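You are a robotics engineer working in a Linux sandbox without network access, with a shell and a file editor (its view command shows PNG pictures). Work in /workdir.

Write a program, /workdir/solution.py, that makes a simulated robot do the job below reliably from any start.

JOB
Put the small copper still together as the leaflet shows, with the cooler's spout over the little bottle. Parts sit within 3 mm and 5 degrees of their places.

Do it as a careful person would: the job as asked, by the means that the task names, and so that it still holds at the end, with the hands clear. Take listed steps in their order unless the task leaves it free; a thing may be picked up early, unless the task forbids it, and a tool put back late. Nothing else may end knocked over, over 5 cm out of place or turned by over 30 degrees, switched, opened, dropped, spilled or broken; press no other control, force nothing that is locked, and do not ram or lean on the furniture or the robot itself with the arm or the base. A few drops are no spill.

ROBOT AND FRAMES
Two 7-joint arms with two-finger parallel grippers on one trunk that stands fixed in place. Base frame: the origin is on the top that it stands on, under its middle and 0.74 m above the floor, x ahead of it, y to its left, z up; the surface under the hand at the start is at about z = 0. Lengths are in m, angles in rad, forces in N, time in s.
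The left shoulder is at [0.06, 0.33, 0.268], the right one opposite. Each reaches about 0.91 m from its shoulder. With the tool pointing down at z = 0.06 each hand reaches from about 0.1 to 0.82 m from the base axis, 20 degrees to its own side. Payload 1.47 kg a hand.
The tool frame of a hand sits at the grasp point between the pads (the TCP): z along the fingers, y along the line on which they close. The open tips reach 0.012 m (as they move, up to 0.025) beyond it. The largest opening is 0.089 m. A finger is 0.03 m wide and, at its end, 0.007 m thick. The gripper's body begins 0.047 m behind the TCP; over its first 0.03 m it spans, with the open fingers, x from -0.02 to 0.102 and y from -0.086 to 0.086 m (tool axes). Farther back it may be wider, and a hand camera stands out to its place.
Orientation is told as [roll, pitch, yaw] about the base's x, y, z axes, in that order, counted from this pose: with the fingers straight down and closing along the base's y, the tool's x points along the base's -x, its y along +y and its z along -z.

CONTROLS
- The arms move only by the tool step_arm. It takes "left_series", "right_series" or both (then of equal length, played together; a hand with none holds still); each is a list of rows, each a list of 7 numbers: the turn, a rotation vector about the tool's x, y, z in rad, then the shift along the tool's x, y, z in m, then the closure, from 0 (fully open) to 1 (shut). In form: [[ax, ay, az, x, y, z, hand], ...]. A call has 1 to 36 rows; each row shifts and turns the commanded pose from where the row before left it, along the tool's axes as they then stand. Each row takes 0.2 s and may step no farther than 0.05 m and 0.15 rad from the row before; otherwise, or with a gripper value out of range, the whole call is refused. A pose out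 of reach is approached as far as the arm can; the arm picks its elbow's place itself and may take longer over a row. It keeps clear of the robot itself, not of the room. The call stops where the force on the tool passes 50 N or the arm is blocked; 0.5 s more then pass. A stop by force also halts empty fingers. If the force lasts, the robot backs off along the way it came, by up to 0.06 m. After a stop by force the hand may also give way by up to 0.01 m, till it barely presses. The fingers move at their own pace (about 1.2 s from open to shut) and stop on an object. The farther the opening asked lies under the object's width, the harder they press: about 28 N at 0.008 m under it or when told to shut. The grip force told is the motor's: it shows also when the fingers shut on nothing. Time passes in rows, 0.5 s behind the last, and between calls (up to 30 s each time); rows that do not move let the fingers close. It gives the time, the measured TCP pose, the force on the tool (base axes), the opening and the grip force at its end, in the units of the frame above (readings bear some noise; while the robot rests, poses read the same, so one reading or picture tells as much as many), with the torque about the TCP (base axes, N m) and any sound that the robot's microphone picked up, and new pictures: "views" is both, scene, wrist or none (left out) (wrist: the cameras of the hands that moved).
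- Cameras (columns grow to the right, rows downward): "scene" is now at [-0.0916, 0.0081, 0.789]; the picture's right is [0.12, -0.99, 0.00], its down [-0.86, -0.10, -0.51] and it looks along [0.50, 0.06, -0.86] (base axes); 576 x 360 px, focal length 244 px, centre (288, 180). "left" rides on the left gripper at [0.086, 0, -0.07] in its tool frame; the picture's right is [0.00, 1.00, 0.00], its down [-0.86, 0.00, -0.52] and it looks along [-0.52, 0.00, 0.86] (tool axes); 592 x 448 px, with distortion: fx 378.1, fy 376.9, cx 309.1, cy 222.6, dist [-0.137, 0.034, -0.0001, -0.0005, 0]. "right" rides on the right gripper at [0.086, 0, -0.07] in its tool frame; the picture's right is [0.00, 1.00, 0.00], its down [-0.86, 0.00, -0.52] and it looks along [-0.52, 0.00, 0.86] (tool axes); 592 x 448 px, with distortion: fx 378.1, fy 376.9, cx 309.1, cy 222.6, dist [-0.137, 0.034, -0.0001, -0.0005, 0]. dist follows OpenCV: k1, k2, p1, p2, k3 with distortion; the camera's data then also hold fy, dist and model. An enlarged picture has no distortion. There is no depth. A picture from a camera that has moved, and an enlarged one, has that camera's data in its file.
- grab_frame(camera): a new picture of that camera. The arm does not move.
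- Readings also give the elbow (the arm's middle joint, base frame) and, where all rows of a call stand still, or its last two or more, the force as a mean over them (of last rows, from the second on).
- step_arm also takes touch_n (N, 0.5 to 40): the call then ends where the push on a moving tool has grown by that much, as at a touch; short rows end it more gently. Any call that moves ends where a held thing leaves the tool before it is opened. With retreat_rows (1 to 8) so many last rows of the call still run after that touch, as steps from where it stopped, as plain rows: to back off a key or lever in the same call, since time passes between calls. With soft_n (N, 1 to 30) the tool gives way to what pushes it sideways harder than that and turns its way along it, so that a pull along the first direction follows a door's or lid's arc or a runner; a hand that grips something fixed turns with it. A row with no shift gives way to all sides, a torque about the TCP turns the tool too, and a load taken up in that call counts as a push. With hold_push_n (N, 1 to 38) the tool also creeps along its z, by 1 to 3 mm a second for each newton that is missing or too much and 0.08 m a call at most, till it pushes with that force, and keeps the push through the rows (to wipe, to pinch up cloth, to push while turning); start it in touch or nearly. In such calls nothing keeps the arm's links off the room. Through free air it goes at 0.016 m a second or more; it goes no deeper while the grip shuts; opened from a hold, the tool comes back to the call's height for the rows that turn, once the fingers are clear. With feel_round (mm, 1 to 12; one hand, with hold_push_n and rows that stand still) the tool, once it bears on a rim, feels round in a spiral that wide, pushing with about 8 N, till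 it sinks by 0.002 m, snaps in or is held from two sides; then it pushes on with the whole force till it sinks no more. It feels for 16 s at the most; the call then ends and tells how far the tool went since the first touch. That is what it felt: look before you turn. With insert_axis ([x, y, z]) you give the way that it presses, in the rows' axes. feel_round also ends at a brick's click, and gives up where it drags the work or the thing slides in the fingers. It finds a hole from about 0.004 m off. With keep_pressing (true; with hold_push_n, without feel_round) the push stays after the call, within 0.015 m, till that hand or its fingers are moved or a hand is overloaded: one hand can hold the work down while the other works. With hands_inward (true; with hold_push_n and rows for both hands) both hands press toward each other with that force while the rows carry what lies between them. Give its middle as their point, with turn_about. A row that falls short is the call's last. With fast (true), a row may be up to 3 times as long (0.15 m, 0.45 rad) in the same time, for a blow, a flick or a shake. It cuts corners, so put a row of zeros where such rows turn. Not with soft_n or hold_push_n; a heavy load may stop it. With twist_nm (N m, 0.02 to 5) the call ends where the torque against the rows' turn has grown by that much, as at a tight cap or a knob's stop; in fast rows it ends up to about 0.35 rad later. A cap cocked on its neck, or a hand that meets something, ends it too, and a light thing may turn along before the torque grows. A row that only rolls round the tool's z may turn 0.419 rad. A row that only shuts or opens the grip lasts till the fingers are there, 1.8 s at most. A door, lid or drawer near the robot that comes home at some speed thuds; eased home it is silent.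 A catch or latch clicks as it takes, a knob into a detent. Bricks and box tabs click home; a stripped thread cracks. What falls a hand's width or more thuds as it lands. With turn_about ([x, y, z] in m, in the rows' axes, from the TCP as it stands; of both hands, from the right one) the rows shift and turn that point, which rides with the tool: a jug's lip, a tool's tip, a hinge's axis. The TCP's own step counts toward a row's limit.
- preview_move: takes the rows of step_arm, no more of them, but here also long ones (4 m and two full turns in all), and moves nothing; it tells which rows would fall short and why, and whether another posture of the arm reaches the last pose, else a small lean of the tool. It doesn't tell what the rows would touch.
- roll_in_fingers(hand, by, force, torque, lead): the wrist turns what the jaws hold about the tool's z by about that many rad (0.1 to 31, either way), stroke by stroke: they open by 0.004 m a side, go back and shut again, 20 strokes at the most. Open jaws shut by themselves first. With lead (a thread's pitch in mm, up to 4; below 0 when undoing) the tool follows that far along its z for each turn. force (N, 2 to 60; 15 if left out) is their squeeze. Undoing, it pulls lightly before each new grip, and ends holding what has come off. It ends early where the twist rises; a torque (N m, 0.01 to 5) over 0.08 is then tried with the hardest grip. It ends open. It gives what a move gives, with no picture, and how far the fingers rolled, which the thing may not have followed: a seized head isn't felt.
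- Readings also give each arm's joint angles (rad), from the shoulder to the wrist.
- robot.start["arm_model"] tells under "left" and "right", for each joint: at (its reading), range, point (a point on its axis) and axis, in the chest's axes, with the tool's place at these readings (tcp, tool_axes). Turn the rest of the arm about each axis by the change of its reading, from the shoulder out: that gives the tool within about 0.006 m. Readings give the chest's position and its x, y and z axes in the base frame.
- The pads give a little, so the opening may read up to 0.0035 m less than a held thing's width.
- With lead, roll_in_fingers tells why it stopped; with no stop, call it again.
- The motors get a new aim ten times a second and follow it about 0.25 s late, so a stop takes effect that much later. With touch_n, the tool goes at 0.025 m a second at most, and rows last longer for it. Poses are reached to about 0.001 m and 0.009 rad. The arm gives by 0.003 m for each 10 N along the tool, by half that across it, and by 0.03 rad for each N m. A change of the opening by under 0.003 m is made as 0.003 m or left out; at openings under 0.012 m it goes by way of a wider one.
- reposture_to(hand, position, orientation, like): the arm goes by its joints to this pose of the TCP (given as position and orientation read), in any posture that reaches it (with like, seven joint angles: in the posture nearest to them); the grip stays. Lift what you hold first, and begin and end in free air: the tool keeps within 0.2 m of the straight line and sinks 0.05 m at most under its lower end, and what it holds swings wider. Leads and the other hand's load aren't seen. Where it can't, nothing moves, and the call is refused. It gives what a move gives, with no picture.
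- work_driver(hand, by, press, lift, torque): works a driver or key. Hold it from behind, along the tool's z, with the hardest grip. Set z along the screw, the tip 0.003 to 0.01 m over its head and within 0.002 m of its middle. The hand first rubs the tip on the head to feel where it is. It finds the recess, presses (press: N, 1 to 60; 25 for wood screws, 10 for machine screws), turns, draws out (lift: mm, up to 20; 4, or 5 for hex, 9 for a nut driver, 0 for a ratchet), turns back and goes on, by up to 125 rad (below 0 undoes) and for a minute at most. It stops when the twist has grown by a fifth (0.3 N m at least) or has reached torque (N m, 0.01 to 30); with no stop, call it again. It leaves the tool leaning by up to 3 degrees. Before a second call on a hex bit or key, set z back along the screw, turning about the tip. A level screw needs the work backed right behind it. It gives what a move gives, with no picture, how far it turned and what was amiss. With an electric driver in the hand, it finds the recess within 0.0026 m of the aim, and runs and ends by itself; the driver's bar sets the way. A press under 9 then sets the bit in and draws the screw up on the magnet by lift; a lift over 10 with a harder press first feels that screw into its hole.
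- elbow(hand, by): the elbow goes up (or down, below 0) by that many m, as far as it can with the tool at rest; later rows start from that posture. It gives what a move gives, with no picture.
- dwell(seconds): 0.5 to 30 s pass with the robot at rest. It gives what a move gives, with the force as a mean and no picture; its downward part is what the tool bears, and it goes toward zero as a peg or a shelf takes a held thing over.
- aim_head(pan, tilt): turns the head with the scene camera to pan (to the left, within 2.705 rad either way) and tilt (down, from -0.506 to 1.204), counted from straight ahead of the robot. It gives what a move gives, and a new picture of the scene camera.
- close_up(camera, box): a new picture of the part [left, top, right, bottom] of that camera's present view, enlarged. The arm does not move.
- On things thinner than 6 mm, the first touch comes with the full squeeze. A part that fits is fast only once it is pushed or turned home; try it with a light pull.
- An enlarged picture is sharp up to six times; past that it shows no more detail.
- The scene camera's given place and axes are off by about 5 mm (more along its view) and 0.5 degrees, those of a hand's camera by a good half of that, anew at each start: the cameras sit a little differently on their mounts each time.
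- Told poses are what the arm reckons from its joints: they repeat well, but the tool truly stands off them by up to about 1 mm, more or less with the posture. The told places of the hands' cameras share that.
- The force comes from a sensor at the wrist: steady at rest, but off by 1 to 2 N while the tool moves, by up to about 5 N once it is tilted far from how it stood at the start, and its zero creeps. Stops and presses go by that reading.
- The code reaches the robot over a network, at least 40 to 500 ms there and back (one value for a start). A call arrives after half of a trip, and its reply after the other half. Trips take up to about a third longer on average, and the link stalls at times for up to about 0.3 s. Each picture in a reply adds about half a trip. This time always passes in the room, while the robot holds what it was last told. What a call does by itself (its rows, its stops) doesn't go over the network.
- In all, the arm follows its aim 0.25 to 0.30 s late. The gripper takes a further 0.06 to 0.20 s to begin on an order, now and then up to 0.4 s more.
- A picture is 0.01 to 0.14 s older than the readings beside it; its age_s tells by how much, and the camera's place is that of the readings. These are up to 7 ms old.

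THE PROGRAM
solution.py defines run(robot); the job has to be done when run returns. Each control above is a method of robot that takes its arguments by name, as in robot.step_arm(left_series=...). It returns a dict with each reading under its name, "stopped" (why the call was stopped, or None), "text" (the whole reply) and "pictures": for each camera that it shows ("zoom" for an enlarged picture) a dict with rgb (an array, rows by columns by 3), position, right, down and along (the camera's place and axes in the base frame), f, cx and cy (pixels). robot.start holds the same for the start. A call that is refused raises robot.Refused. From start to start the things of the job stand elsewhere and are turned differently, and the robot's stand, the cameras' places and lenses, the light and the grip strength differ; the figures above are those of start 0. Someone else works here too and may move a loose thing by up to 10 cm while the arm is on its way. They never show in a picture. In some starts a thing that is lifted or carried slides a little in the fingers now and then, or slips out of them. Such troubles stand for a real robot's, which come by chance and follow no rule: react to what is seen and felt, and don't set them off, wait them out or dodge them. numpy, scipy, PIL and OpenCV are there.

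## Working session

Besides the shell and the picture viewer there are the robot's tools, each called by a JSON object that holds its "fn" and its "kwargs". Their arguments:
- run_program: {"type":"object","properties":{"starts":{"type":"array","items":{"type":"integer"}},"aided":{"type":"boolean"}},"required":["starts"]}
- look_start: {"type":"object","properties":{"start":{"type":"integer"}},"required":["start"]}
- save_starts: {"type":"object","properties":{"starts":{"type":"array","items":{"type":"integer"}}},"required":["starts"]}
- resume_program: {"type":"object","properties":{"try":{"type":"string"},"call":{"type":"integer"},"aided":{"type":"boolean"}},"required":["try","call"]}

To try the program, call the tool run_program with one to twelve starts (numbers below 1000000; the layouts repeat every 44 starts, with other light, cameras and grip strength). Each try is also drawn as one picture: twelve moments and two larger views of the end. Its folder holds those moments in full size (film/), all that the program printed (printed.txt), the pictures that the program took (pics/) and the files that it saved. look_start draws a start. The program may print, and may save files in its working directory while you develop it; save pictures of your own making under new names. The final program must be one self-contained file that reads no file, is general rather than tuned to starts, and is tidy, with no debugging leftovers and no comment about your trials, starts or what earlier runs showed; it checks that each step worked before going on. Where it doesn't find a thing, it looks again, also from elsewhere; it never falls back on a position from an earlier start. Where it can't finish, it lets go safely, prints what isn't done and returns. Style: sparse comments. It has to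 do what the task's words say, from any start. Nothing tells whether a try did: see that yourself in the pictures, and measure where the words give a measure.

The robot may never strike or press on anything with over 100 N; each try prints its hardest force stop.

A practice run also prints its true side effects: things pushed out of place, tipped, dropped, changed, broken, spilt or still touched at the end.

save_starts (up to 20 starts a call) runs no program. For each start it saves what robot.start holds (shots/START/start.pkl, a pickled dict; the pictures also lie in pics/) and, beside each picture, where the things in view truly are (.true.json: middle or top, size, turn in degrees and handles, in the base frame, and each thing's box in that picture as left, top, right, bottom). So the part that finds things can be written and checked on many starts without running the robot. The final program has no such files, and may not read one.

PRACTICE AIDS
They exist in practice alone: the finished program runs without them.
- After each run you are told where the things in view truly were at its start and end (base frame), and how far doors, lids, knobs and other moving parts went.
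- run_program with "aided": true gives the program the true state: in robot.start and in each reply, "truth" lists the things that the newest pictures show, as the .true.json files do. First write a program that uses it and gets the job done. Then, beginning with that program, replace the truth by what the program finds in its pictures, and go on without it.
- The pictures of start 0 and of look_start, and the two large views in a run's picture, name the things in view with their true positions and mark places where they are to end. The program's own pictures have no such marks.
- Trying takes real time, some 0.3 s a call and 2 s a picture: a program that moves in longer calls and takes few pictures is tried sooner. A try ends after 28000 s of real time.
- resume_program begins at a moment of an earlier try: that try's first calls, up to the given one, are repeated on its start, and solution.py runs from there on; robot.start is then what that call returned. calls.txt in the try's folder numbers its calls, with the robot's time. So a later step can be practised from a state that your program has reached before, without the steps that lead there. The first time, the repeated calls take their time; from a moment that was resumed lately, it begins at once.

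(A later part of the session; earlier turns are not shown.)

```bash
cd /workdir && cat src/g_world.py
```

```text
# ---------------------------------------------------------------- what is where

def carried(poses, balls):
    centres = apply(poses, balls[:, :3])
    return np.concatenate([centres, np.broadcast_to(balls[:, 3:], centres.shape[:-1] + (1,))], -1)


def clearance(balls, things, cap=0.03):
    """The least gap between each set of balls and the things, up to a cap."""
    gaps = np.full(balls.shape[:-1], cap)
    if not gaps.size:
        return np.zeros(balls.shape[:-2])
    centres, radii = balls[..., :3], balls[..., 3]
    box = lattice(*np.array([centres.reshape(-1, 3).min(0), centres.reshape(-1, 3).max(0)]).T).reshape(-1, 3)
    for shape, pose in things:
        back, reach = inverse(pose), cap + radii.max()
        corners = apply(back, box)
        solids = [s for s in shape.solids if np.all(corners.min(0) < s.bounds[1] + reach)
                  and np.all(corners.max(0) > s.bounds[0] - reach)]
        local = apply(back, centres) if solids else None
        for solid in solids:
            beyond = np.maximum(solid.bounds[0] - local, local - solid.bounds[1])
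            near = np.maximum(np.maximum(beyond[..., 0], beyond[..., 1]), beyond[..., 2]) - radii < gaps
            gaps[near] = np.minimum(gaps[near], solid.distance(local[near]) - radii[near])
    return gaps.min(-1)


def best_placing(view, probes, xs, ys, yaws):
    """The pose on the table at which the probes (points, map, weight) collect the most, and how much."""
    spots, best = lattice(xs, ys, [0]).reshape(-1, 3), (None, -np.inf)
    for yaw in yaws:
        poses, score = shifted(spin(yaw), spots), 0
        for points, values, weight in probes:
            pixels = np.clip(view.project(apply(poses, points)) + 1.5, 0, view.size + 1).astype(int)
            score += weight * np.pad(values * view.clear, 1)[pixels[..., 1], pixels[..., 0]].mean(1)
        if score.max() > best[1]:
            best = poses[score.argmax()], score.max()
    return best


class World:
    def __init__(self):
        self.board = self.stand = self.leaflet = None
        self.poses, self.last_seen = {}, {}
        self.random = np.random.default_rng(0)

    def things(self, without=None):
        found = list(ROBOT)
        if self.board is not None:
            found += [(STAND, self.stand)] + [(shape, self.board) for shape in (FURNITURE, BOARD, HOLDER)]
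        if self.leaflet is not None:
            found += [(LEAFLET_FACE, self.leaflet @ LEAFLET_LEAN), (LEAFLET_BACK, self.leaflet)]
        return found + [(part.shape, pose) for part, pose in self.poses.items() if part is not without]

    def in_front(self, part):
        return [(STAND, self.stand), (HOLDER, self.board)] + [
            (other.shape, pose) for other, pose in self.poses.items() if other is not part]

    def ground(self, points):
        height = np.zeros(points.shape[:-1])
        for (low, high), pose in ((BOARD.bounds, self.board), (STAND.solids[0].bounds, self.stand)):
            local = apply(inverse(pose), points)[..., :2]
            height[np.all((local > low[:2]) & (local < high[:2]), -1)] = high[2]
        return height

    def seat(self, part):
        return self.stand @ SEATS[part]

    def misfit(self, part):
        """How far a part is from its seat, as a share of what is allowed."""
        if part not in self.poses:
            return np.inf
        pose, seat = self.poses[part], self.seat(part)
        gap = np.linalg.norm(apply(pose, part.shape.middle) - apply(seat, part.shape.middle))
        angle = angle_between(pose[:3, 2], UP) if part.round else apart(pose, seat)[1]
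        return max(gap / ALLOWED_GAP, angle / ALLOWED_ANGLE)

    def is_covered(self, part):
        """Whether the next part of the stack sits on this one."""
        return any(below is part and self.misfit(above) < 2 for above, below in BENEATH.items())

    def in_the_way(self, part):
        """The part that must be moved first so that this one can be lifted and lowered onto its seat."""
        rises = np.outer(np.arange(0.004, 0.06, 0.008), UP)
        swept = carried(np.concatenate([shifted(pose, rises) for pose in (self.poses[part], self.seat(part))]),
                        part.shape.balls)
        for other in reversed(PARTS):
            if other is not part and other in self.poses and (
                    PARTS.index(other) > PARTS.index(part) or self.misfit(other) > 2):
                if clearance(swept, [(other.shape, self.poses[other])]).min() < -1 * MM:
                    return self.in_the_way(other) or other if self.misfit(other) < 2 else other
        return None

    def lose(self, part):
        self.last_seen[part] = self.poses.pop(part)

    def match(self, part, view):
        """How well a distant view bears out a part's pose, taken as perfect if it hardly shows the place."""
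        (score,), (shown,) = likeness(part, part.shape, self.poses[part][None], [view], 2, self.in_front(part))
        return score * (shown + 0.25) / shown if shown > 0.4 else 1.0

    def find_stand(self, view):
        plate = lattice(np.linspace(-50, 50, 3), np.linspace(-104, 104, 5), [PLATE_TOP]).reshape(-1, 3) * MM
        border = np.array([(x, y, BOARD_TOP) for x in (-85, -45, 0, 45, 95) for y in (-140, -95, 0, 95, 140)
                           if abs(x) > 70 or abs(y) > 120]) * MM
        cup, well = (np.array([[*spot, z]]) * MM + 0.018 * around(np.arange(6.0))
                     for spot, z in ((CUP, 128), (FIRE_WELL, PLATE_TOP)))
        light = np.log((view.smooth(2.0).mean(-1) + 8) / (np.median(view.rgb) + 8))
        paints = view.paints()
        probes = [(plate, light, -1), (border, light, 1), (cup, paints["b"], 0.5), (well, paints["k"], 0.3)]
        anew = not (self.poses or self.last_seen)
        yaws = np.arange(0, 2 * np.pi, 0.06) if anew else heading(self.stand[:3, 0]) + np.arange(-1, 1, 0.06)
        pose, _ = best_placing(view, probes, np.arange(0.18, 0.5, 0.008), np.arange(-0.25, 0.3, 0.008), yaws)
        spread, reaches = [6 * MM, 6 * MM, 0, 0, 0, 0.04], [0.016, 0.008, 0.004, 0.002]
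        pose, (support,) = max((fit_pose(STAND, pose @ spin(turn), [view], spread, reaches) for turn in (-0.1, 0, 0.1)),
                               key=lambda fit: fit[1][0])
        if support > 0.3:
            self.stand, self.board = pose, pose if anew else self.board
        return support > 0.3

    def stand_is_there(self, view):
        pose, (support,) = fit_pose(STAND, self.stand, [view], [2 * MM, 2 * MM, 0, 0, 0, 0.01], [6 * MM, 3 * MM],
                                    self.in_front(None)[1:])
        return support > 0.33 and np.all(np.less(apart(pose, self.stand), (2.5 * MM, 0.025)))

    def find_leaflet(self, view):
        def border(inset):
            foot = [(0, y, inset) for y in np.linspace(-0.2, 0.2, 12)]
            sides = [(0, side * (0.21 - inset), z) for side in (-1, 1) for z in np.linspace(0.01, 0.16, 6)]
            return apply(LEAFLET_LEAN, foot + sides)

        white = view.paints()["p"]
        pose, score = best_placing(view, [(border(6 * MM), white, 1), (border(-8 * MM), white, -1)],
                                   np.arange(0.3, 0.7, 0.005), np.arange(-0.5, 0.5, 0.005), np.arange(-0.5, 0.5, 0.025))
        if score > 0.35:
            self.leaflet = pose
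        return score > 0.35

    def calibrate(self, views, mount):
        """Fits the stand's pose and the seats of the cameras on their mounts to views from all round."""
        def placed(x):
            stand = self.stand @ frame(x[:3], rot(x[3] * UP))
            return (stand, stand if self.board is self.stand else self.board,
                    {camera: mount[camera] @ nudge(x[4 + 6 * i:]) for i, camera in enumerate(mount)})

        def sights(x):
            stand, board, mounts = placed(x)
            others = [(STAND, stand), *self.in_front(None)[1:]]
            return [(view.remounted(mounts), shape, pose, others[skip:])
                    for view in views for shape, pose, skip in ((STAND, stand, 1), (BOARD, board, 0))]

        errors = np.concatenate([np.repeat([6 * MM, 0.01] if camera == "scene" else [3 * MM, 0.006], 3)
                                 for camera in mount])
        x, support = align(sights, [6 * MM, 6 * MM, 0.3 * MM, 0.008, *0.66 * errors],
                           [0.022, 0.014, 0.008, 0.004, 0.002, 0.001], [0.05, 0.05, 0.3 * MM, 0.1, *errors])
        good = min(np.median(support[::2]), np.median(support[1::2])) > 0.3
        if good:
            self.stand, self.board, mounts = placed(x)
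            mount.update(mounts)
        return good

    def search(self, parts, views):
        """Looks for parts all over the table. The better match gets a place that two parts would claim."""
        views = [view.masked((Shape(STAND.solids[1]), self.stand)) for view in views]
        finds = []
        for part in parts:
            taken = [(other.shape, pose) for other, pose in self.poses.items()]
            taken += [(other.shape, pose) for score, other, pose in finds if score > 0.8]
            spots = [spot for spot in hints(part, views, 12, TABLE + self.board[:2, 3])
                     if clearance(np.array([[*spot[:2], 0.03, 0]]), taken) > 0.003]
            results = [search_near(part, spot, views, self.ground, self.random) for spot in spots[:7]]
            if part in self.last_seen:
                results += [search_about(part, pose, views, self.random)
                            for pose in (self.last_seen[part], self.seat(part))]
            finds += [(score, part, pose) for result in results for pose, score in zip(*result) if score > 0.62]
        for _, part, pose in sorted(finds, key=lambda find: -find[0]):
            if part not in self.poses and clearance(carried(pose, part.body.balls), self.things()) > -8 * MM:
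                if part is DRUM and pose[2, 2] < 0:
                    pose = pose @ frame(2 * part.shape.middle, rot([np.pi, 0, 0]))
                self.poses[part] = self.turn_spout(pose, views) if part is COOLER else pose
                self.refine(part, views, 2 * MM)
                if likeness(part, part.body, self.poses[part][None], views, 2)[0] < 0.62:
                    del self.poses[part]
        for part in reversed(PARTS):
            if part in parts and part not in self.poses and self.is_covered(part):
                self.poses[part] = self.seat(part)

    def turn_spout(self, pose, views):
        poses = pose @ spin(np.radians(np.arange(0, 360, 4)))
        free = clearance(carried(poses, COOLER.shape.balls), self.things(COOLER)) > -4 * MM
        scores = [spout_likeness(turned, views) for turned in poses]
        return poses[np.argmax(scores + 1.0 * free)]

    def refine(self, part, views, slack):
        """Fits a part's pose to views, from where it is thought to be. Returns how well each then matches."""
        pose, others = self.poses[part], self.in_front(part)
        turn = 0.7 * slack / part.shape.radius
        spread = np.array([slack] * 3 + [turn, turn, 0 if part.round else turn])
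        reaches = [3 * slack, 1.5 * slack, 2 * MM, 1 * MM]
        free, support = fit_pose(part.shape, pose, views, spread, reaches, others, 3 * spread,
                                 pose @ frame(part.body.middle))
        self.poses[part], bar = free, support.mean() - 0.06
        spread *= [1, 1, 0, 0, 0, 1]
        for level in (self.levelled(part, free), self.levelled(part, pose)):
            if level is not None:
                level, backing = fit_pose(part.shape, level, views, spread, reaches[1:], others, 3 * spread)
                if backing.mean() > bar or self.poses[part][2, 3] < level[2, 3]:
                    self.poses[part], support, bar = level, backing, backing.mean()
        return support

    def levelled(self, part, pose):
        """The pose set square on the seat or the ground, if that is about how it stands. Pictures tell depth poorly."""
        seat = self.seat(part)
        floor = seat[2, 3] if apart(pose, seat)[0] < 8 * MM else self.ground(pose[None, :3, 3])[0]
        up = pose[:3, :3] @ seat[2, :3]
        if angle_between(up, UP) < 0.07 and abs(pose[2, 3] - floor) < 6 * MM:
            return frame([*pose[:2, 3], floor], swing(up, UP) @ pose[:3, :3])
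        return None

    def gauge(self, part, tool, grasp, views):
        """The grasp as views show it, and how well that matches. The pads keep the part's axis between them."""
        pose = tool @ inverse(grasp)
        axis, pads = pose[:3, 2], apply(grasp, 0.012 * UP)
        across = unit(np.cross(axis, np.cross(tool[:3, 1], axis)))
        pivot = frame(pose[:3, 3] + pads[2] * axis, np.column_stack([np.cross(across, axis), across, axis]))
        fits = []
        for turn, slack in ((0, 2 * MM), *product((0, -0.35, 0.35, -0.7, 0.7), [6 * MM])):
            spread = np.array([slack, 1 * MM, slack, 0.02, 25 * slack, 0 if part.round else 25 * slack])
            start = pivot @ frame(axes=rot([0, turn, 0])) @ inverse(pivot) @ pose
            fitted, support = fit_pose(part.shape, start, views, spread, [3 * slack, 1.5 * slack, 2 * MM, 1 * MM],
                                       self.in_front(part), spread, pivot)
            merit = support.mean() - 6 * slack - 0.2 * apart(pose, fitted)[1]
            fits.append((merit, inverse(fitted) @ tool, support.max()))
        return max(fits, key=lambda fit: fit[0])[1:]

    def sight_seat(self, part, view, lenience):
        """Where to aim a part, from where a view shows the thing that bears it.

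        With a lenience under 1 the aim stays nearer to the true seat, so that play doesn't add up along the stack.
        """
        if part is PIPE:
            ends = [apply(self.poses[below], below.body.bounds[1] * UP) * lenience
                    + self.seat(below)[:3, 3] * (1 - lenience) for below in (HEAD, COOLER)]
            return pipe_between(np.array([*ends[0][:2], self.seat(PIPE)[2, 3] - SHORT_LEG]), ends[1])
        shape, pose, nominal = STAND, self.stand, self.stand
        if part in (BOILER, COLUMN, HEAD):
            below = BENEATH[part]
            shape, pose, nominal = below.shape, self.poses[below], self.seat(below)
        spread = np.array([1.5, 1.5, 0.4, 0, 0, 0]) * MM
        fitted, (support,) = fit_pose(shape, pose, [view], spread, [4 * MM, 2 * MM, 1 * MM],
                                      [thing for thing in self.in_front(part) if thing[0] is not shape], spread)
        top = shape.bounds[1] * UP
        offset = apply(fitted if support > 0.3 else pose, top) - apply(nominal, top)
        return shifted(self.seat(part), offset * [1, 1, 0] * (1 if shape is STAND else lenience))
```

```bash
cd /workdir && cat src/h_plan.py
```

```text
# ---------------------------------------------------------------- planning grasps and routes

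STANDOFF = 0.075
SPINS = spin(np.radians(np.arange(0, 360, 15)))


@dataclass
class Transfer:
    part: Part
    hand: str
    grasp: np.ndarray  # the tool's pose in the part's frame
    width: float
    goal: np.ndarray
    cost: float


def pad_placings(part, width, low, high, slant, depth):
    """Tool poses with the pads on a stretch of a part and their tips that far past its axis, the firmest first.

    Each comes with its cost, and with what it costs more while the part hangs sideways from the pads.
    """
    axes, line = rot([0, slant, 0]) @ DOWNWARD, np.outer(np.linspace(low, high, 41), UP)
    found = []
    for height in np.arange(low - 0.012, high + 0.0125, 0.002):
        pose = frame(height * UP - (fingertip(width) - depth) * axes[:, 2], axes)
        x, _, z = apply(inverse(pose), line).T
        inset = np.minimum(0.015 - np.abs(x), 0.0225 - np.abs(fingertip(width) - 0.0225 - z))
        held = np.mean(inset > 0) * (high - low)
        if held > 0.005 and inset.max() > 0.004:
            lever = np.linalg.norm(line[inset > 0].mean(0) - part.body.middle)
            found.append((0.009 / held + 0.004 / min(inset.max(), 0.012), 1.5 * lever / held, pose))
    return sorted(found, key=lambda option: option[0] + option[1] * np.sin(slant) ** 2 / 2)


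@lru_cache(None)
def grasps(part):
    """Ways to hold a part, each at every spin about its axis: tool poses in its frame, openings and both costs."""
    found = []
    for (radius, low, high), slant in product(part.grips, np.radians(np.arange(-180, 180, 15))):
        width, kept = round(2 * radius, 4), []
        balls = np.concatenate([gripper(width).balls, CAMERA.balls])
        needed = balls[:, 3] + np.where(balls[:, 2] < -0.03, 5 * MM, -0.4 * MM)
        for depth in (0.013, 0.008, 0.004, *((0.002, -0.001) if part is PIPE else [0])):
            before = len(kept)
            for cost, sideways, pose in pad_placings(part, width, low, high, slant, depth):
                distinct = len(kept) < before + 3 and all(
                    np.linalg.norm(pose[:3, 3] - other) > (1.9 if i < before else 7) * MM
                    for i, other in enumerate(kept))
                if distinct and np.all(part.body.distance(apply(pose, balls[:, :3])) > needed):
                    kept.append(pose[:3, 3])
                    costs = np.full(len(SPINS), cost)
                    if not part.round:
                        tube = [(Shape(part.shape.solids[1]), np.eye(4))]
                        costs[clearance(carried(SPINS @ pose, hand_balls(width)), tube, 3 * MM) < 2 * MM] = np.inf
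                    if part is COOLER:
                        eyes = apply(SPINS @ pose, CAMERA_IN_TOOL[None, :3, 3])[:, 0]
                        costs += 0.8 * ramp(np.abs(heading(eyes)), 1.8, 2.2)
                    found.append((SPINS @ pose, [width] * len(SPINS), costs, [sideways] * len(SPINS)))
    return tuple(map(np.array, zip(*found)))


def backed(tools, distance):
    return tools @ frame(-distance * UP)


def lean_cost(tools):
    lean = angle_between(tools[..., :3, 2], -UP)
    return np.where(lean < 1.65, 0.8 * lean + 0.7 * lean ** 2, np.inf)


def detours(start, goal, floor, rolls):
    """Paths between two tool poses: above a floor, at many heights, bowed to either side or drawn off the robot."""
    ends = np.array([start, goal])
    sideways = unit(np.cross(UP, goal[:3, 3] - start[:3, 3]))
    heights = np.arange(max(ends[:, 2, 3].min(), floor), ends[:, 2, 3].max() + 0.3, 0.045)
    nearest = {0, 0.24 * (ends[:, 0, 3].min() < 0.22)}
    for height, x, bow, roll in product(heights, nearest, (0, 0.07, -0.07, 0.15, -0.15), rolls):
        a, b = shifted(ends, np.maximum([x, -np.inf, height] - ends[:, :3, 3], 0))
        legs = glide(start, a), glide(a, b, roll, bow * sideways + abs(a[2, 3] - b[2, 3]) / np.pi * UP), glide(b, goal)
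        yield np.concatenate([piece for leg in legs for piece in (leg, leg[-1:])])


def densely(path):
    return np.concatenate([path, frame((path[1:, :3, 3] + path[:-1, :3, 3]) / 2, path[1:, :3, :3])])


class Planner:
    def __init__(self, rig, world):
        self.rig, self.world = rig, world
        self.setbacks = {part: [] for part in PARTS}

    def obstacles(self, hand, without=None):
        other, = set(HANDS) - {hand}
        return self.world.things(without) + [self.rig.arm_shape(other)] + [
            (shape, self.rig.tool(other)) for shape in (gripper(FULL_OPENING), CAMERA)]

    def arm_gap(self, hand, joints, things):
        arm = self.rig.arms[hand]
        return clearance(arm.balls(joints)[..., arm.link >= 3, :], things, 0.06)

    def strain(self, hand, tools, widths, things):
        """How awkward tool poses are to move into and out of; infinite where the hand or the arm can't be."""
        arm, cost, gaps = self.rig.arms[hand], np.full(len(tools), np.inf), np.full(len(tools), 0.012)
        for width, distance in product(np.unique(widths), (0, STANDOFF / 2, STANDOFF)):
            pick = (widths == width) & (gaps > 1.5 * MM)
            balls = carried(backed(tools[pick], distance), hand_balls(width))
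            gaps[pick] = np.minimum(gaps[pick], clearance(balls, things, 0.012))
        free = gaps > 1.5 * MM
        if free.any():
            tools, joints, worst = tools[free], HOME + [1, 0, 0, 0, 0, 0, 0], 0
            for poses, rounds in ((tools, 30), (backed(tools, STANDOFF), 6), (shifted(tools, 0.06 * UP), 6)):
                joints, reached = arm.solve(poses, joints, rounds, rounds - 3)
                slack = arm.slack(np.column_stack([joints[:, :6], wrap(joints[:, 6])]))
                gap = self.arm_gap(hand, joints, things)
                span = np.linalg.norm(backed(poses, 0.25)[:, :3, 3] - arm.shoulder, axis=-1)
                awkward = 2 * ramp(slack, 0.7, 0) ** 2 + 1.5 * ramp(gap, 0.06, 0) ** 2 + 2 * ramp(span, 0.4, 0.75) ** 2
                worst = np.maximum(worst, np.where(reached & (slack > 0.03) & (gap > 0.005), awkward, np.inf))
            cost[free] = worst + 0.003 / gaps[free] - 0.25
        return cost

    def has_room(self, transfer, tool):
        balls = carried(tool, hand_balls(transfer.width))
        return clearance(balls, self.obstacles(transfer.hand, transfer.part)) > -1 * MM

    def transfers(self, part, goals, any_spin, surcharges=0):
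        """Ways to take a part from where it is to one of the goal poses, about the easiest first."""
        held, widths, costs, sideways = grasps(part)
        costs = costs + sideways * np.hypot(*self.world.poses[part][:2, 2])
        picks, places = self.world.poses[part] @ held, goals[:, None, None] @ held
        for width, pick in self.setbacks[part]:
            alike = np.sum(picks[..., :3, :3] * pick[:3, :3], axis=(-1, -2)) > 2.6
            costs = costs + 0.5 * (widths == width) + 2.5 * alike
        before, after = np.nonzero(np.eye(len(SPINS)) + any_spin)
        turn = angle_between(picks[..., :3, 1][:, before], places[..., :3, 1][:, :, after])
        hope = (costs + lean_cost(picks))[:, before] + lean_cost(places)[:, :, after] + 0.08 * turn
        hope += np.reshape(surcharges, (-1, 1, 1))
        strains = {hand: (np.full(picks.shape[:-2], np.nan), np.full(places.shape[:-2], np.nan)) for hand in HANDS}
        offered = -np.inf
        for bound in hope.min() + np.array([0.7, 1.6, 3, np.inf]):
            goal, style, pair = np.nonzero(hope < bound)
            totals = []
            for hand, known in strains.items():
                total = hope[goal, style, pair]
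                for tools, strain, index in zip((picks, places), known,
                                                ((style, before[pair]), (goal, style, after[pair]))):
                    new = np.zeros(strain.shape, bool)
                    new[tuple(axis[total < np.inf] for axis in index)] = True
                    new &= np.isnan(strain)
                    strain[new] = self.strain(hand, tools[new], np.broadcast_to(widths, new.shape)[new],
                                              self.obstacles(hand, part))
                    total = total + np.nan_to_num(strain[index], nan=np.inf, posinf=np.inf)
                totals.append(total)
            totals = np.array(totals)
            sides, chosen = np.nonzero((totals >= offered) & (totals < bound))
            for side, i in sorted(zip(sides, chosen), key=lambda at: totals[at]):
                yield Transfer(part, list(HANDS)[side], held[style[i], before[pair[i]]], widths[style[i], 0],
                               goals[goal[i]] @ SPINS[after[pair[i]] - before[pair[i]]], totals[side, i])
            offered = bound

    def raised(self, hand, part, pose):
        """How far a part must rise from a pose to be free of everything."""
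        rises = np.arange(0.03, 0.125, 0.005)
        balls = carried(shifted(pose, np.outer(rises, UP)), part.shape.balls)
        return rises[np.argmax(clearance(balls, self.obstacles(hand, part), 0.018))] * UP

    def routes(self, hand, joints, stops, width, part=None, grasp=None):
        """Paths between the first two stops that keep clear of things, from which the arm can go straight on through
        the other stops. Each comes with that way on and the joints at its end.

        Roomy ones come first, and among those the low and short ones, so that a part wouldn't fall far.
        """
        arm, things, (start, goal) = self.rig.arms[hand], self.obstacles(hand, part), stops[:2]
        onward = np.concatenate([goal[None], *map(glide, stops[1:], stops[2:])])
        balls = [gripper(width).balls, CAMERA.balls] + ([carried(inverse(grasp), part.shape.balls)] if part else [])
        balls = np.concatenate(balls)
        first, last = clearance(carried(np.array([start, goal]), balls), things) - 3 * MM
        tracks = {roll: arm.follow(glide(start, goal, roll), joints) for roll in (0, 2 * np.pi, -2 * np.pi)}
        rolls = [roll for roll, track in tracks.items() if track is None or arm.slack(track[-1]) > -0.5]
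        paths = sorted(detours(start, goal, 0 if part else 0.2, rolls), key=lambda path: path[:, 2, 3].sum())
        gaps, tried = np.full(len(paths), np.inf), 0
        for margin in np.minimum([0.025, 0.007], min(first, max(last, -2 * MM))):
            for i, path in enumerate(paths):
                for poses in (path[2::6], densely(path)):
                    if gaps[i] >= margin:
                        gaps[i] = min(gaps[i], clearance(carried(poses, balls), things).min())
                if gaps[i] >= margin and tried < 40:
                    gaps[i], tried, track = -np.inf, tried + 1, arm.follow([*path, *onward], joints)
                    if track is not None and arm.slack(track[3:]).min() >= 0:
                        room = self.arm_gap(hand, track, self.world.things(part)[len(ROBOT):])
                        there = room[len(path):].min()
                        if there > 3 * MM and room.min() > min(0.03, room[0], there) - 3 * MM:
                            yield path, onward, track[-1]

    def placing(self, transfer, goal):
        """The tool's stops for putting a part at a goal: above it, at it and drawn back."""
        place = goal @ transfer.grasp
        return shifted(place, self.raised(transfer.hand, transfer.part, goal)), place, backed(place, STANDOFF)

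    def rehearse(self, transfer):
        """The path to the part, if the arm can take it there and on to its goal, and whether it can take it at all."""
        part, hand, width, rig = transfer.part, transfer.hand, transfer.width, self.rig
        taking = self.placing(transfer, self.world.poses[part])[::-1]
        for path, onward, joints in islice(self.routes(hand, rig.joints(hand), [rig.tool(hand), *taking],
                                                       min(width + GAPE, FULL_OPENING)), 3):
            if rig.allows(hand, np.concatenate([path, onward])):
                stops = [taking[-1], *self.placing(transfer, transfer.goal)]
                carries = islice(self.routes(hand, joints, stops, width, part, transfer.grasp), 3)
                done = any(rig.allows(hand, np.concatenate([path, onward, *carry])) for *carry, _ in carries)
                return path if done else None, True
        return None, False

    def choose(self, part, goals, any_spin, limit=np.inf, surcharges=0):
        """The easiest transfer that the arm can do, with the path to the part. Ends like failed ones are skipped."""
        blamed = []
        for transfer in self.transfers(part, goals, any_spin, surcharges) if len(goals) else ():
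            if len(blamed) >= 36 or transfer.cost > limit:
                break
            hand, ends = transfer.hand, (self.world.poses[part] @ transfer.grasp, transfer.goal @ transfer.grasp)
            if all(sum(share for side, pose, share in blamed
                       if side == hand and np.all(np.less(apart(end, pose), (0.06, 0.33)))) < 1 for end in ends):
                path, takes = self.rehearse(transfer)
                if path is not None:
                    return transfer, path
                blamed += [(hand, ends[0], 0.34 if takes else 1), (hand, ends[1], float(takes))]
        return None

    def free_spots(self, part, count):
        """Level, open places to set a part down, the roomiest near it first."""
        spots = apply(self.world.board, lattice(np.arange(-0.15, 0.18, 0.015), np.arange(-0.42, 0.42, 0.015),
                                                [0]).reshape(-1, 3)) * [1, 1, 0]
        levels = self.world.ground(spots[:, None] + (part.shape.radius + 0.01) * around(np.arange(0, 6.3, 0.5)))
        spots[:, 2] = levels[:, 0]
        spots = spots[(np.ptp(levels, axis=1) == 0) & (levels[:, 0] < PLATE_TOP * MM)]
        things = [thing for thing in self.world.things(part) if thing[0] not in (FURNITURE, BOARD)]
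        posts = np.pad(spots[:, None] + np.outer([0.02, 0.06, 0.12], UP), ((0, 0), (0, 0), (0, 1)))
        room = clearance(posts, things, 0.2)
        merit = room - 0.08 * np.linalg.norm(spots - self.world.poses[part][:3, 3], axis=-1)
        chosen = []
        for i in np.argsort(-merit):
            if room[i] > np.abs(part.shape.bounds[:, :2]).max() + 0.02 and all(
                    np.linalg.norm(spots[i] - spot) > 0.09 for spot in chosen):
                chosen.append(spots[i])
        return np.array(chosen[:count]).reshape(-1, 3)

    def put_aside(self, part, limit=np.inf):
        """A transfer that stands a part in an open place, or the pipe in its holder."""
        if part is PIPE:
            return self.choose(part, (self.world.board @ PIPE_IN_HOLDER)[None], False, limit)
        return self.choose(part, frame(self.free_spots(part, 6)), True, limit)

    def plan(self, part):
        """The next transfer that gets a part to its seat: straight there, or first to a better stance on the table."""
        blocker, seat = self.world.in_the_way(part), self.world.seat(part)[None]
        if blocker:
            return self.put_aside(blocker)
        return (self.choose(part, seat, part.round, 6) or (part is not PIPE and self.put_aside(part, 7.5))
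                or self.choose(part, seat, part.round, 10) or self.lay_better(part)
                or self.choose(part, seat, part.round))

    def lay_better(self, part):
        """A transfer that lays a part in an open place, turned so that it is easy to take it further from there."""
        pose, lies, onward_costs = self.world.poses[part], [], []
        upside_down = pose[2, :3] @ SEATS[part][2, :3] < -0.7
        stance = frame(axes=rot([0, np.pi / 2, 0]) if upside_down else pose[:3, :3]) @ frame(-part.shape.middle)
        for spot, turn in product(self.free_spots(part, 3), SPINS[::3]):
            self.world.poses[part], = rested(part.shape, shifted(turn @ stance, spot)[None], self.world.ground)
            goals = self.world.seat(part)[None] if part is PIPE else frame(spot[None])
            for onward in islice(self.transfers(part, goals, part is not PIPE), 1):
                lies.append(self.world.poses[part])
                onward_costs.append(onward.cost)
        self.world.poses[part] = pose
        return self.choose(part, np.array(lies), upside_down, surcharges=onward_costs)
```

```bash
cd /workdir && cat src/i_job.py; cat dev/tracing.py; cat dev/see.py dev/state.py dev/build.sh
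```

```text
# ---------------------------------------------------------------- the job

PARKING = {hand: frame((0.28, 0.55 * side, 0.4), upright_tool(1.5 * side)) for hand, side in HANDS.items()}
TRIES = 10
SEARCH_ORDER = (BOTTLE, DRUM, BOILER, COLUMN, COOLER, HEAD, BURNER, PIPE)

# Rounds of looks for the left hand, mirrored for the right one: x and y looked at, distance and yaw.
TOURS = ([(0.3, 0.3, 0.52, 1.57), (0.33, 0, 0.46, 3.0), (0.33, 0, 0.46, 1.57), (0.33, 0, 0.46, 0)],
         [(0.46, 0.3, 0.42, 2.8), (0.25, 0.35, 0.42, 0.3), (0.2, 0.08, 0.42, 1.0)],
         [(0.5, 0.08, 0.4, 1.3), (0.3, 0.42, 0.4, 3.6), (0.16, 0.15, 0.4, 0)])


class Stuck(Exception):
    pass


class Job:
    def __init__(self, robot):
        self.rig, self.world = Rig(robot), World()
        self.planner = Planner(self.rig, self.world)
        self.scene = None
        self.tries = dict.fromkeys(PARTS, 0)

    def travel(self, hand, stops, part=None, grasp=None):
        """Goes to the first stop, in such a way that the arm can go on through the others."""
        rig = self.rig
        for path, *_ in islice(self.planner.routes(hand, rig.joints(hand), [rig.tool(hand), *stops], rig.width(hand),
                                                   part, grasp), 4):
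            if rig.allows(hand, path):
                return rig.follow(hand, path)
        return False

    def park(self, hand):
        rig, goal = self.rig, PARKING[hand]
        if apart(rig.tool(hand), goal)[0] > 0.02 and not self.travel(hand, [goal]):
            rig.slide(hand, shifted(rig.tool(hand), max(0.42 - rig.tool(hand)[2, 3], 0.02) * UP), touch_n=8)
        if np.abs(rig.joints(hand) - HOME).max() > 0.3:
            rig.reposture(hand, goal)

    def overview(self):
        for hand in HANDS:
            self.park(hand)
        self.scene = self.rig.look("scene", 244 * 1.8 / self.rig.robot.start["pictures"]["scene"]["f"])
        return self.scene

    def scene_close_up(self, point, zoom):
        local = apply(inverse(self.scene.pose), point)
        return self.rig.look("scene", zoom, local[:2] / local[2])

    def look_from(self, hand, poses):
        views = [self.rig.look(hand) for pose in poses if self.travel(hand, [pose])]
        self.park(hand)
        return views

    def tour(self, looks):
        middle, views = self.world.board[1, 3], []
        for hand, side in HANDS.items():
            views += self.look_from(hand, [looking_at([x, side * y + middle * (1 - y / 0.45), 0.01], distance,
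                                                      side * yaw, 0.25) for x, y, distance, yaw in looks])
        return views

    def get_bearings(self):
        """Finds the stand and the leaflet, and calibrates the cameras on the way. Returns the views that it took."""
        world = self.world
        for pan, tilt in ((0, 1.05), (0.15, 0.95), (-0.15, 1.15)):
            self.rig.call("aim_head", pan=pan, tilt=tilt)
            scene = self.overview()
            if world.find_stand(scene):
                world.find_leaflet(scene)
                views = [scene, *self.tour(TOURS[0])]
                if world.calibrate(views, self.rig.mount):
                    world.find_leaflet(scene)
                    return views
        raise Stuck("the stand can't be found")

    def take_stock(self):
        """Checks that things are where they were, and looks for the parts that are not."""
        world, tours = self.world, TOURS
        if world.stand is not None and world.stand_is_there(self.overview()):
            views = [self.scene]
        else:
            seated = [part for part in PARTS if world.misfit(part) < 2]
            views, tours = self.get_bearings(), ((), *TOURS[1:])
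            world.poses.update({part: world.seat(part) for part in seated})
        if PIPE not in (*world.poses, *world.last_seen):
            world.poses[PIPE] = world.board @ PIPE_IN_HOLDER
        for part in reversed(PARTS):
            if part in world.poses and not world.is_covered(part) and world.match(part, self.scene) < 0.6:
                world.lose(part)
        for looks in tours:
            missing = [part for part in SEARCH_ORDER if part not in world.poses]
            if missing:
                views += self.tour(looks)
                world.search(missing, views)

    def holds(self, transfer):
        return abs(self.rig.width(transfer.hand) - transfer.width) < 4 * MM

    def let_go(self, hand, width):
        self.rig.grip(hand, width + GAPE)
        self.rig.slide(hand, backed(self.rig.tool(hand), STANDOFF), touch_n=12)

    def set_down(self, hand):
        """Lowers whatever the fingers hold till it rests."""
        self.rig.grip(hand, 0)
        if self.rig.width(hand) > 2 * MM:
            self.rig.sink(hand, self.rig.tool(hand), self.rig.tool(hand)[2, 3])

    def confirm(self, part, fresh, older=()):
        """Corrects a part's pose from views. If no fresh one shows it about there, it counts as lost."""
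        world, before = self.world, self.world.poses[part]
        support = world.refine(part, [*fresh, *older], 2 * MM)
        middle = frame(part.shape.middle)
        gap, angle = apart(before @ middle, world.poses[part] @ middle)
        if support[:len(fresh)].max() > 0.23 and gap < 6 * MM and angle < 0.15:
            return True
        world.poses[part] = before
        world.lose(part)
        return False

    def take(self, transfer, path):
        rig, part, hand = self.rig, transfer.part, transfer.hand
        rig.grip(hand, transfer.width + GAPE)
        if not (rig.follow(hand, path) and self.confirm(part, [rig.look(hand)], [self.scene])):
            return False
        pick = self.world.poses[part] @ transfer.grasp
        rig.slide(hand, backed(pick, STANDOFF - 0.01))
        if rig.slide(hand, pick, touch_n=5):
            rig.grip(hand, 0)
            if self.holds(transfer):
                return True
        self.let_go(hand, transfer.width)
        return False

    def lower(self, hand, place):
        """Lowers the held part onto its place. Returns how far above that it came to rest, if it did."""
        rig, above = self.rig, shifted(place, 0.019 * UP)
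        if rig.slide(hand, above, touch_n=5) and not rig.sink(hand, above, 0.025):
            return np.inf
        return rig.tool(hand)[2, 3] - place[2, 3]

    def regauge(self, transfer):
        """Looks how the part sits in the fingers. Returns the hand's view with it masked, unless that isn't clear."""
        rig, part, hand = self.rig, transfer.part, transfer.hand
        if self.holds(transfer):
            middle = apply(rig.tool(hand) @ inverse(transfer.grasp), part.shape.middle)
            views = [rig.look(hand), self.scene_close_up(middle, 5)]
            grasp, support = self.world.gauge(part, rig.tool(hand), transfer.grasp, views)
            if support > 0.22:
                transfer.grasp = grasp
                return views[0].masked((part.shape, rig.tool(hand) @ inverse(grasp)))
        return None

    def carry(self, transfer, goal):
        """Takes the held part to just above a pose."""
        return self.travel(transfer.hand, self.planner.placing(transfer, goal), transfer.part, transfer.grasp)

    def seat(self, transfer):
        """Lowers the held part into its seat, with a new look at both before each try."""
        rig, part, hand = self.rig, transfer.part, transfer.hand
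        rise = self.planner.raised(hand, part, transfer.goal)
        for lenience in (0.4, 1, 1):
            view = self.regauge(transfer)
            if not view:
                break
            aim = self.world.sight_seat(part, view, lenience)
            place = frame(aim[:3, 3], (transfer.goal if part.round else aim)[:3, :3]) @ transfer.grasp
            if not self.planner.has_room(transfer, place):
                break
            rig.slide(hand, shifted(place, rise))
            if self.lower(hand, place) < 3 * MM:
                return True
            rig.slide(hand, shifted(place, rise))
        return False

    def deposit(self, transfer, goal):
        """Sets the held part down on the table, from above a pose and as near to that as the hand has room for."""
        rig, hand = self.rig, transfer.hand
        if self.regauge(transfer) and self.planner.has_room(transfer, goal @ transfer.grasp):
            rig.slide(hand, shifted(goal @ transfer.grasp, self.planner.raised(hand, transfer.part, goal)), touch_n=5)
        self.set_down(hand)

    def put(self, transfer):
        """Takes the held part to its goal, or else back, and looks how it stands. Tells whether it got there."""
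        rig, world, part, hand = self.rig, self.world, transfer.part, transfer.hand
        origin = world.poses.pop(part)
        rig.slide(hand, shifted(rig.tool(hand), self.planner.raised(hand, part, origin)))
        arrived = self.holds(transfer) and self.carry(transfer, transfer.goal)
        if arrived and apart(transfer.goal, world.seat(part))[0] > 1 * MM:
            self.deposit(transfer, transfer.goal)
        elif not (arrived and self.seat(transfer)):
            arrived = False
            rig.grip(hand, 0)
            if rig.width(hand) > 2 * MM and self.carry(transfer, origin):
                self.deposit(transfer, origin)
            else:
                self.set_down(hand)
        world.poses[part] = rig.tool(hand) @ inverse(transfer.grasp)
        self.let_go(hand, transfer.width)
        view = rig.look(hand)
        self.park(hand)
        self.confirm(part, [view, self.scene_close_up(apply(world.poses[part], part.shape.middle), 5)])
        return arrived

    def advance(self, part):
        """Makes one transfer toward seating a part. A grasp that didn't work out is avoided next time."""
        plan = part in self.world.poses and self.planner.plan(part)
        if not plan:
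            self.tries[part] += 2
            if part in self.world.poses:
                self.world.lose(part)
            return
        transfer, path = plan
        setbacks = self.planner.setbacks[transfer.part]
        setbacks.append((transfer.width, self.world.poses[transfer.part] @ transfer.grasp))
        if self.take(transfer, path) and self.put(transfer):
            setbacks.clear()

    def inspect(self):
        """Measures the still from three sides."""
        middle = apply(self.world.stand, 0.17 * UP)
        views = [self.scene_close_up(middle, 3)]
        for hand, side in HANDS.items():
            views += self.look_from(hand, [looking_at(middle, 0.36, 4.4 * side, -0.15)])
        for part in PARTS:
            if self.world.misfit(part) < 3 and not (part in (BURNER, DRUM) and self.world.is_covered(part)):
                self.world.refine(part, views, 1.5 * MM)

    def undone(self):
        """The parts not in place. One that is nearly too far off and still on top counts as such for a few tries."""
        misfits = [self.world.misfit(part) for part in PARTS]
        return [part for i, part in enumerate(PARTS)
                if misfits[i] > (0.75 if self.tries[part] < 3 and min(misfits[i + 1:] + [np.inf]) > 2 else 1)]

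    def assemble(self):
        while True:
            self.take_stock()
            if all(self.world.misfit(part) < 2 for part in self.undone()[:1]):
                self.inspect()
            if not self.undone():
                return
            part = self.undone()[0]
            self.tries[part] += 1
            if self.tries[part] > TRIES:
                raise Stuck("the %s won't go into place" % part.name)
            try:
                self.advance(part)
            except self.rig.robot.Refused:
                self.withdraw()

    def withdraw(self):
        """Sets down what the hands hold, and takes them out of the way."""
        for hand in HANDS:
            with suppress(self.rig.robot.Refused):
                if self.rig.closure[hand] == 1:
                    self.set_down(hand)
                    self.let_go(hand, self.rig.width(hand))
                self.park(hand)


def run(robot):
    job = Job(robot)
    try:
        job.assemble()
        print("The still is assembled.")
    except (Stuck, robot.Refused) as reason:
        print("Stopped: %s. Not in place: %s." % (reason, ", ".join(part.name for part in job.undone())))
    finally:
        job.withdraw()


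# ================= dev instrumentation
import time as _time, pickle as _pickle, traceback as _tb
np.set_printoptions(precision=1, suppress=True, linewidth=200)
_NAMES={'spirit burner':BURNER,'fire drum':DRUM,'copper boiler':BOILER,'brass lavender column':COLUMN,'copper onion head':HEAD,'little bottle':BOTTLE,'copper cooler':COOLER,'swan neck pipe':PIPE}
class _S: log=None; t0=_time.time(); job=None; truth={}; views=[]; depth=0; calls=0
def _log(*a):
    print('%4.0f %3d'%(_time.time()-_S.t0,_S.calls),*a,file=_S.log,flush=True)
def _p(T): return '(%.1f %.1f %.1f) tilt %.1f to %.0f'%(*T[:3,3]*1e3,np.degrees(angle_between(T[:3,2],UP)),np.degrees(heading(T[:3,2])))
def _t(T): return '(%.0f %.0f %.0f) lean %.0f to %.0f cam %.0f'%(*T[:3,3]*1e3,np.degrees(angle_between(T[:3,2],-UP)),np.degrees(heading(-T[:3,2])),np.degrees(heading(T[:3,0])))
def _d(a,b): return '%s mm %s deg'%((b[:3,3]-a[:3,3])*1e3,np.degrees(rotvec(b[:3,:3]@a[:3,:3].T)))
def _tr(part,pose):
    for n,p in _NAMES.items():
        if p is part and n in _S.truth:
            t=_S.truth[n]; return ' |err %s tilt %s yaw %s'%((apply(pose,part.shape.middle-[0.0021*(part is PIPE),0,0])-t['centre'])*1e3,t.get('tilt'),t.get('yaw'))
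    return ''
def _wrap(cls,name):
    def deco(f):
        orig=getattr(cls,name); setattr(cls,name,lambda *a,**k:f(orig,*a,**k))
    return deco
@_wrap(Rig,'call')
def _(o,s,control,**k):
    r=o(s,control,**k); _S.calls+=1
    if r.get('truth'): _S.truth.update({t['name']:t for t in r['truth']} if isinstance(r['truth'],list) else r['truth'])
    if r.get('stopped'): _log('      STOP',control,r['stopped'][:130].replace('the force on the tool changed by as much as was asked','TOUCH').split('; the commanded')[0])
    for line in r['text'].split('\n'):
        if any(w in line.lower() for w in ('sound','thud','heard','fell short','falls short')): _log('      NOTE',line[:200])
    return r
@_wrap(Rig,'allows')
def _(o,s,h,path):
    rows=s.rows(h,path[np.unique(np.linspace(0,len(path)-1,36).astype(int))])
    try: text=s.robot.preview_move(**{h+'_series':rows})['text']
    except s.robot.Refused as e: text='REFUSED '+str(e)
    r='every row is in reach' in text
    if not r:
        import re
        m=re.search(r'row (\d+)',text); at=path[np.unique(np.linspace(0,len(path)-1,36).astype(int))][min(int(m.group(1)),len(rows))-1] if m else path[-1]
        _log('    preview refused',h[0],'at',_t(at),'of',len(rows),re.sub(r'(\d+, )+','..',' '.join(text.split()))[:230])
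    return r
@_wrap(Rig,'follow')
def _(o,s,h,path,**k):
    t=s.arms[h].follow(path,s.joints(h)); r=o(s,h,path,**k)
    if r and len(path)>5:
        a=s.arms[h]; e=np.array(s.state[h+'_elbow']); room=_S.job.planner.arm_gap(h,s.joints(h)[None],_S.job.world.things()[2:])
        miss=-1 if t is None else np.linalg.norm(apply(a.links(t[-1])[2],a.points[3])-e)
        if not 0<=miss<0.02 or room[0]<0.02: _log('    ELBOW miss %.0f room %.0f'%(miss*1e3,room[0]*1e3),e*1e3,s.joints(h))
    _log('    go',h[0],len(path),k or '',_t(path[-1]),'off',_d(path[-1],s.tool(h)),'F',s.force(h),'w%.1f'%(s.width(h)*1e3),'' if r else 'SHORT')
    return r
@_wrap(Rig,'grip')
def _(o,s,h,w):
    o(s,h,w); _log('    grip',h[0],'%.0f ->%.1f'%(w*1e3,s.width(h)*1e3),'F',s.force(h))
@_wrap(Rig,'reposture')
def _(o,s,h,g):
    _log('    reposture' if apart(s.tool(h),g)[0]<0.03 else '    REPOSTURE',h,s.joints(h)); o(s,h,g)
@_wrap(Rig,'look')
def _(o,s,*a):
    v=o(s,*a); v.picture['n']=len(_S.views); w=_S.job.world
    _S.views.append(dict(cam=v.camera,board=w.board,pic=dict(v.picture,rgb=cv2.imencode('.png',v.picture['rgb'])[1]),s={k:x for k,x in s.state.items() if k not in('pictures','truth','text')},truth=dict(_S.truth),
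                         poses={p.name:x for p,x in w.poses.items()},stand=w.stand,mount=dict(s.mount),fits=[],call=_S.calls))
    return v
@_wrap(World,'calibrate')
def _(o,s,views,mount):
    r=o(s,views,mount); _log('calibrate',r,len(views),_p(s.stand),_d(s.stand,s.board),*['%s %s'%(c,_d(np.eye(4),m)) for c,m in mount.items()]); return r
@_wrap(World,'search')
def _(o,s,parts,views,*a):
    _log('search',[p.name for p in parts],'views',[v.picture['n'] for v in views]); _S.depth+=1; o(s,parts,views,*a); _S.depth-=1
    for p in parts: _log('  found',p.name,*((_p(s.poses[p]),'score %.2f'%likeness(p,p.shape,s.poses[p][None],views,1)[0][0],_tr(p,s.poses[p])) if p in s.poses else ['NOT']))
@_wrap(World,'match')
def _(o,s,part,view):
    r=o(s,part,view); _S.matches.append('%s %.2f'%(part.name[:4],r)); return r
@_wrap(World,'refine')
def _(o,s,part,views,slack):
    b=s.poses[part]; r=o(s,part,views,slack)
    if not _S.depth:
        n=views[0].picture['n']
        for v in views: _S.views[v.picture['n']]['fits'].append(('refine',part.name,b,s.poses[part],r))
        _log('  refine #%d'%n,part.name,'sup',*['%.2f'%x for x in r],_p(s.poses[part]),'moved',_d(b,s.poses[part]),_tr(part,s.poses[part]))
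    return r
@_wrap(World,'gauge')
def _(o,s,part,tool,grasp,views):
    g,r=o(s,part,tool,grasp,views); n=views[0].picture['n']; a,b=tool@inverse(grasp),tool@inverse(g)
    for v in views: _S.views[v.picture['n']]['fits'].append(('gauge',part.name,a,b,r))
    _log('  gauge #%d'%n,part.name,'sup %.2f'%r,'in tool',_d(inverse(grasp),inverse(g)),_tr(part,b)); return g,r
@_wrap(World,'sight_seat')
def _(o,s,part,view,*a):
    r=o(s,part,view,*a); _log('  seat',_d(s.seat(part),r)); return r
@_wrap(Planner,'plan')
def _(o,s,part):
    t=_time.time(); r=o(s,part); tr=r and r[0]
    _log('PLAN',part.name,'%.0fs'%(_time.time()-t),tr and '%s w%.0f c%.1f pick %s place %s%s'%(tr.hand[0],tr.width*1e3,tr.cost,_t(s.world.poses[tr.part]@tr.grasp),_t(tr.goal@tr.grasp),'' if apart(tr.goal,s.world.seat(part))[0]<1e-3 else ' STAGING '+tr.part.name)); return r
@_wrap(World,'stand_is_there')
def _(o,s,v):
    r=o(s,v)
    p,sup=fit_pose(STAND,s.stand,[v],[2*MM,2*MM,0,0,0,0.01],[6*MM,3*MM],s.in_front(None)[1:]); _S.matches.append('STAND%s %.2f %.1f'%('' if r else ' MOVED',sup[0],apart(p,s.stand)[0]*1e3)); return r
@_wrap(Job,'inspect')
def _(o,s):
    _log('INSPECT'); o(s); _log('MISFITS',*['%.2f'%s.world.misfit(p) for p in PARTS])
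@_wrap(Job,'travel')
def _(o,s,h,*a):
    r=o(s,h,*a)
    if not r: _log('  TRAVEL FAILED',h,_t(a[0][0]),s.rig.joints(h))
    return r
@_wrap(Job,'take_stock')
def _(o,s):
    _S.matches=[]; o(s); _log('stock',*_S.matches,'| undone',len(s.undone()))
@_wrap(Job,'lower')
def _(o,s,h,place,*a):
    r=o(s,h,place,*a); _log('  lower %.1f'%(r*1e3),_d(place,s.rig.tool(h)),'F',s.rig.force(h)); return r
@_wrap(Job,'put')
def _(o,s,tr):
    r=o(s,tr); p=tr.part
    _log('PUT',p.name,r,'misfit %.2f'%s.world.misfit(p),_d(s.world.seat(p),s.world.poses[p]) if p in s.world.poses else 'lost'); return r
@_wrap(Job,'__init__')
def _(o,s,robot):
    o(s,robot); _S.job=s
_run=run
def run(robot):
    _S.log=open('log.txt','w'); _S.t0=_time.time(); _S.views=[]; _S.calls=0; _S.truth={}
    try: _run(robot)
    except BaseException: _log(_tb.format_exc()); print('CRASH',_tb.format_exc()[-400:])
    finally: _pickle.dump(_S.views,open('views.pkl','wb')); _log('end t',_S.job.rig.state['t'])
import sys,glob; sys.path.insert(0,'dev')
from calib import *
BY={p.name:p for p in PARTS}
np.set_printoptions(precision=1,suppress=True,linewidth=170)
def rundir(r): return r if '/' in r else glob.glob('/workdir/runs/'+r.replace(':','_start')+('' if ':' in r else '_*'))[0]
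def views_of(r):
    D=pickle.load(open(rundir(r)+'/views.pkl','rb')); last=D[-1]['mount']
    for d in D:
        pic=dict(d['pic'],rgb=cv2.imdecode(d['pic']['rgb'],1)); s=d['s']
        masks=[(gripper(max(0,round(s[h+'_grip_width'],4)),1),tcp(s,h)) for h in HANDS]+[(CAMERA,tcp(s,h)) for h in HANDS if h!=d['cam']]
        d['view']=View(d['cam'],pic,last,masks); d['tool']=tcp(s,d['cam']) if d['cam']!='scene' else None
    return D
def show(d,crop=True,overlay=True):
    v=d['view']; items={BY[n]:p for n,p in d['poses'].items()}; focus=None
    for f in d['fits']: items[BY[f[1]]]=f[3]; focus=(BY[f[1]],f[3])
    it=[(p.shape,x) for p,x in items.items()]+([(STAND,d['stand'])] if d['stand'] is not None else [])
    k=2 if crop and focus else 1
    im=draw(v,it if overlay else [],scale=k)
    if crop and focus:
        c=apply(focus[1],focus[0].shape.middle); u=v.project(c)*k; r=int(k*1.35*focus[0].shape.radius*v.f/np.linalg.norm(c-v.eye))
        im=np.pad(im,((2*r,2*r),(2*r,2*r),(0,0)))[int(u[1])+r:int(u[1])+3*r,int(u[0])+r:int(u[0])+3*r]
    return im
if __name__=='__main__':
    D=views_of(sys.argv[1]); a=[x for x in sys.argv[2:] if x[0]!='-']; o=[x for x in sys.argv[2:] if x[0]=='-']
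    ims=[show(D[int(n)],'-w' not in o,'-r' not in o) for n in a]; c=min(len(ims),3 if len(ims)!=4 else 2)
    mont(ims,c,'/tmp/a.png',{1:900,2:600,3:460}[c],a)
import sys; sys.path.insert(0,'dev')
from see import *
import time
class Fake:
    class Refused(Exception): pass
    def __init__(s,start): s.start=start
    def preview_move(s,**k): return dict(text='every row is in reach')
def job_at(r,n):
    D=views_of(r); d=D[n]; st=int(r.split(':')[1])%44
    start=pickle.load(open('/workdir/shots/%d/start.pkl'%(st if st<40 else 0),'rb'))
    job=Job(Fake(start)); job.rig.state.update(d['s']); job.rig.mount.update(D[-1]['mount'])
    w=job.world; w.stand=d['stand']; w.board=d.get('board',d['stand']); w.poses={BY[k]:v for k,v in d['poses'].items()}; w.find_leaflet(D[0]['view'])
    for h,a in job.rig.arms.items():
        if apart(job.rig.tool(h),PARKING[h])[0]<.02: job.rig.state[h+'_joint angles']=a.solve(PARKING[h][None],HOME,10)[0][0]
    return job,D
#!/bin/bash
# build.sh: dev/sol.py only; build.sh trace: also solution.py with instrumentation; build.sh final: plain solution.py
cd /workdir; cat src/*.py > dev/sol.py
[ "$1" = trace ] && cat dev/sol.py dev/tracing.py > solution.py
[ "$1" = final ] && cp dev/sol.py solution.py
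true
```

```bash
cd /workdir && bash dev/build.sh && grep -nE "cooler|COOLER" runs/020_start3/log.txt | cut -c1-260; ls runs; python3 dev/see.py 020:3 56 57 58 59 67 68
```

```text
16: 117  24 search ['bottle', 'drum', 'boiler', 'column', 'cooler', 'head', 'burner'] views [0, 1, 2, 3, 4, 5, 6, 7, 8]
21: 189  24   found cooler (329.7 -250.1 12.0) tilt 0.0 to -2 score 0.73  |err [ 0.5 -0.4  0.1] tilt 0 yaw -90.0
162: 661 142 PLAN cooler 9s r w54 c1.4 pick (330 -250 73) lean 0 to -2 cam -89 place (377 -5 183) lean 0 to -180 cam -90
165: 674 145   refine #45 cooler sup 0.01 0.50 (327.7 -250.1 12.0) tilt 0.0 to -46 moved [-2. -0.  0.] mm [ 0.  -0.  -0.5] deg  |err [-59.5 -65.2   0.1] tilt 0 yaw -90.0
179: 770 166 search ['cooler'] views [46, 47, 48, 49, 50, 51, 52, 53, 54]
180: 786 166   found cooler (391.2 -180.9 12.0) tilt 0.0 to -22 score 0.71  |err [ 0.9 -0.2  0.1] tilt 0 yaw -90.0
182: 803 166 PLAN cooler 18s r w18 c1.3 pick (391 -181 116) lean 0 to -22 cam 166 place (377 -5 226) lean 0 to -180 cam 165
185: 814 169   refine #55 cooler sup 0.39 0.53 (390.3 -181.0 12.0) tilt 0.0 to -39 moved [-0.9 -0.1  0. ] mm [ 0.  -0.  -0.5] deg  |err [ 0.  -0.1  0.1] tilt 0 yaw -90.0
191: 837 176   gauge #56 cooler sup 0.62 in tool [-0.6 -0.2  3. ] mm [-0.1  0.5 -2.1] deg  |err [ 1.1 -0.2 -1.7] tilt 0 yaw -88.0
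201: 869 184   refine #58 cooler sup 0.43 0.57 (376.2 -4.2 122.0) tilt 0.0 to -166 moved [-1.4  0.6  1.6] mm [-0.1  0.2  0.3] deg  |err [-0.1  1.8  0.1] tilt 0 yaw -84.0
202: 869 184 PUT cooler True misfit 0.54 [-1.2  1.2  0. ] mm [ 0.  -0.   0.2] deg
236: 981 212   refine #67 cooler sup 0.54 0.35 0.39 (376.5 -4.9 122.0) tilt 0.0 to -127 moved [ 0.3 -0.7  0. ] mm [ 0.  -0.   1.2] deg  |err [0.3 0.7 0.1] tilt 0 yaw -84.0
002_start1
004_start0
005_start0
006_start35
007_start35
008_start35
009_start0
009_start19
009_start34
010_start1
010_start14
010_start21
010_start25
010_start38
010_start8
016_start0
016_start1
016_start2
016_start25
016_start34
016_start38
016_start5
016_start8
017_start1
017_start10
017_start15
017_start2
017_start25
017_start38
017_start4
017_start5
018_start1
018_start10
018_start11
018_start15
018_start16
018_start18
018_start19
018_start2
019_start18
019_start2
020_start1
020_start10
020_start12
020_start21
020_start24
020_start3
020_start39
020_start6
```

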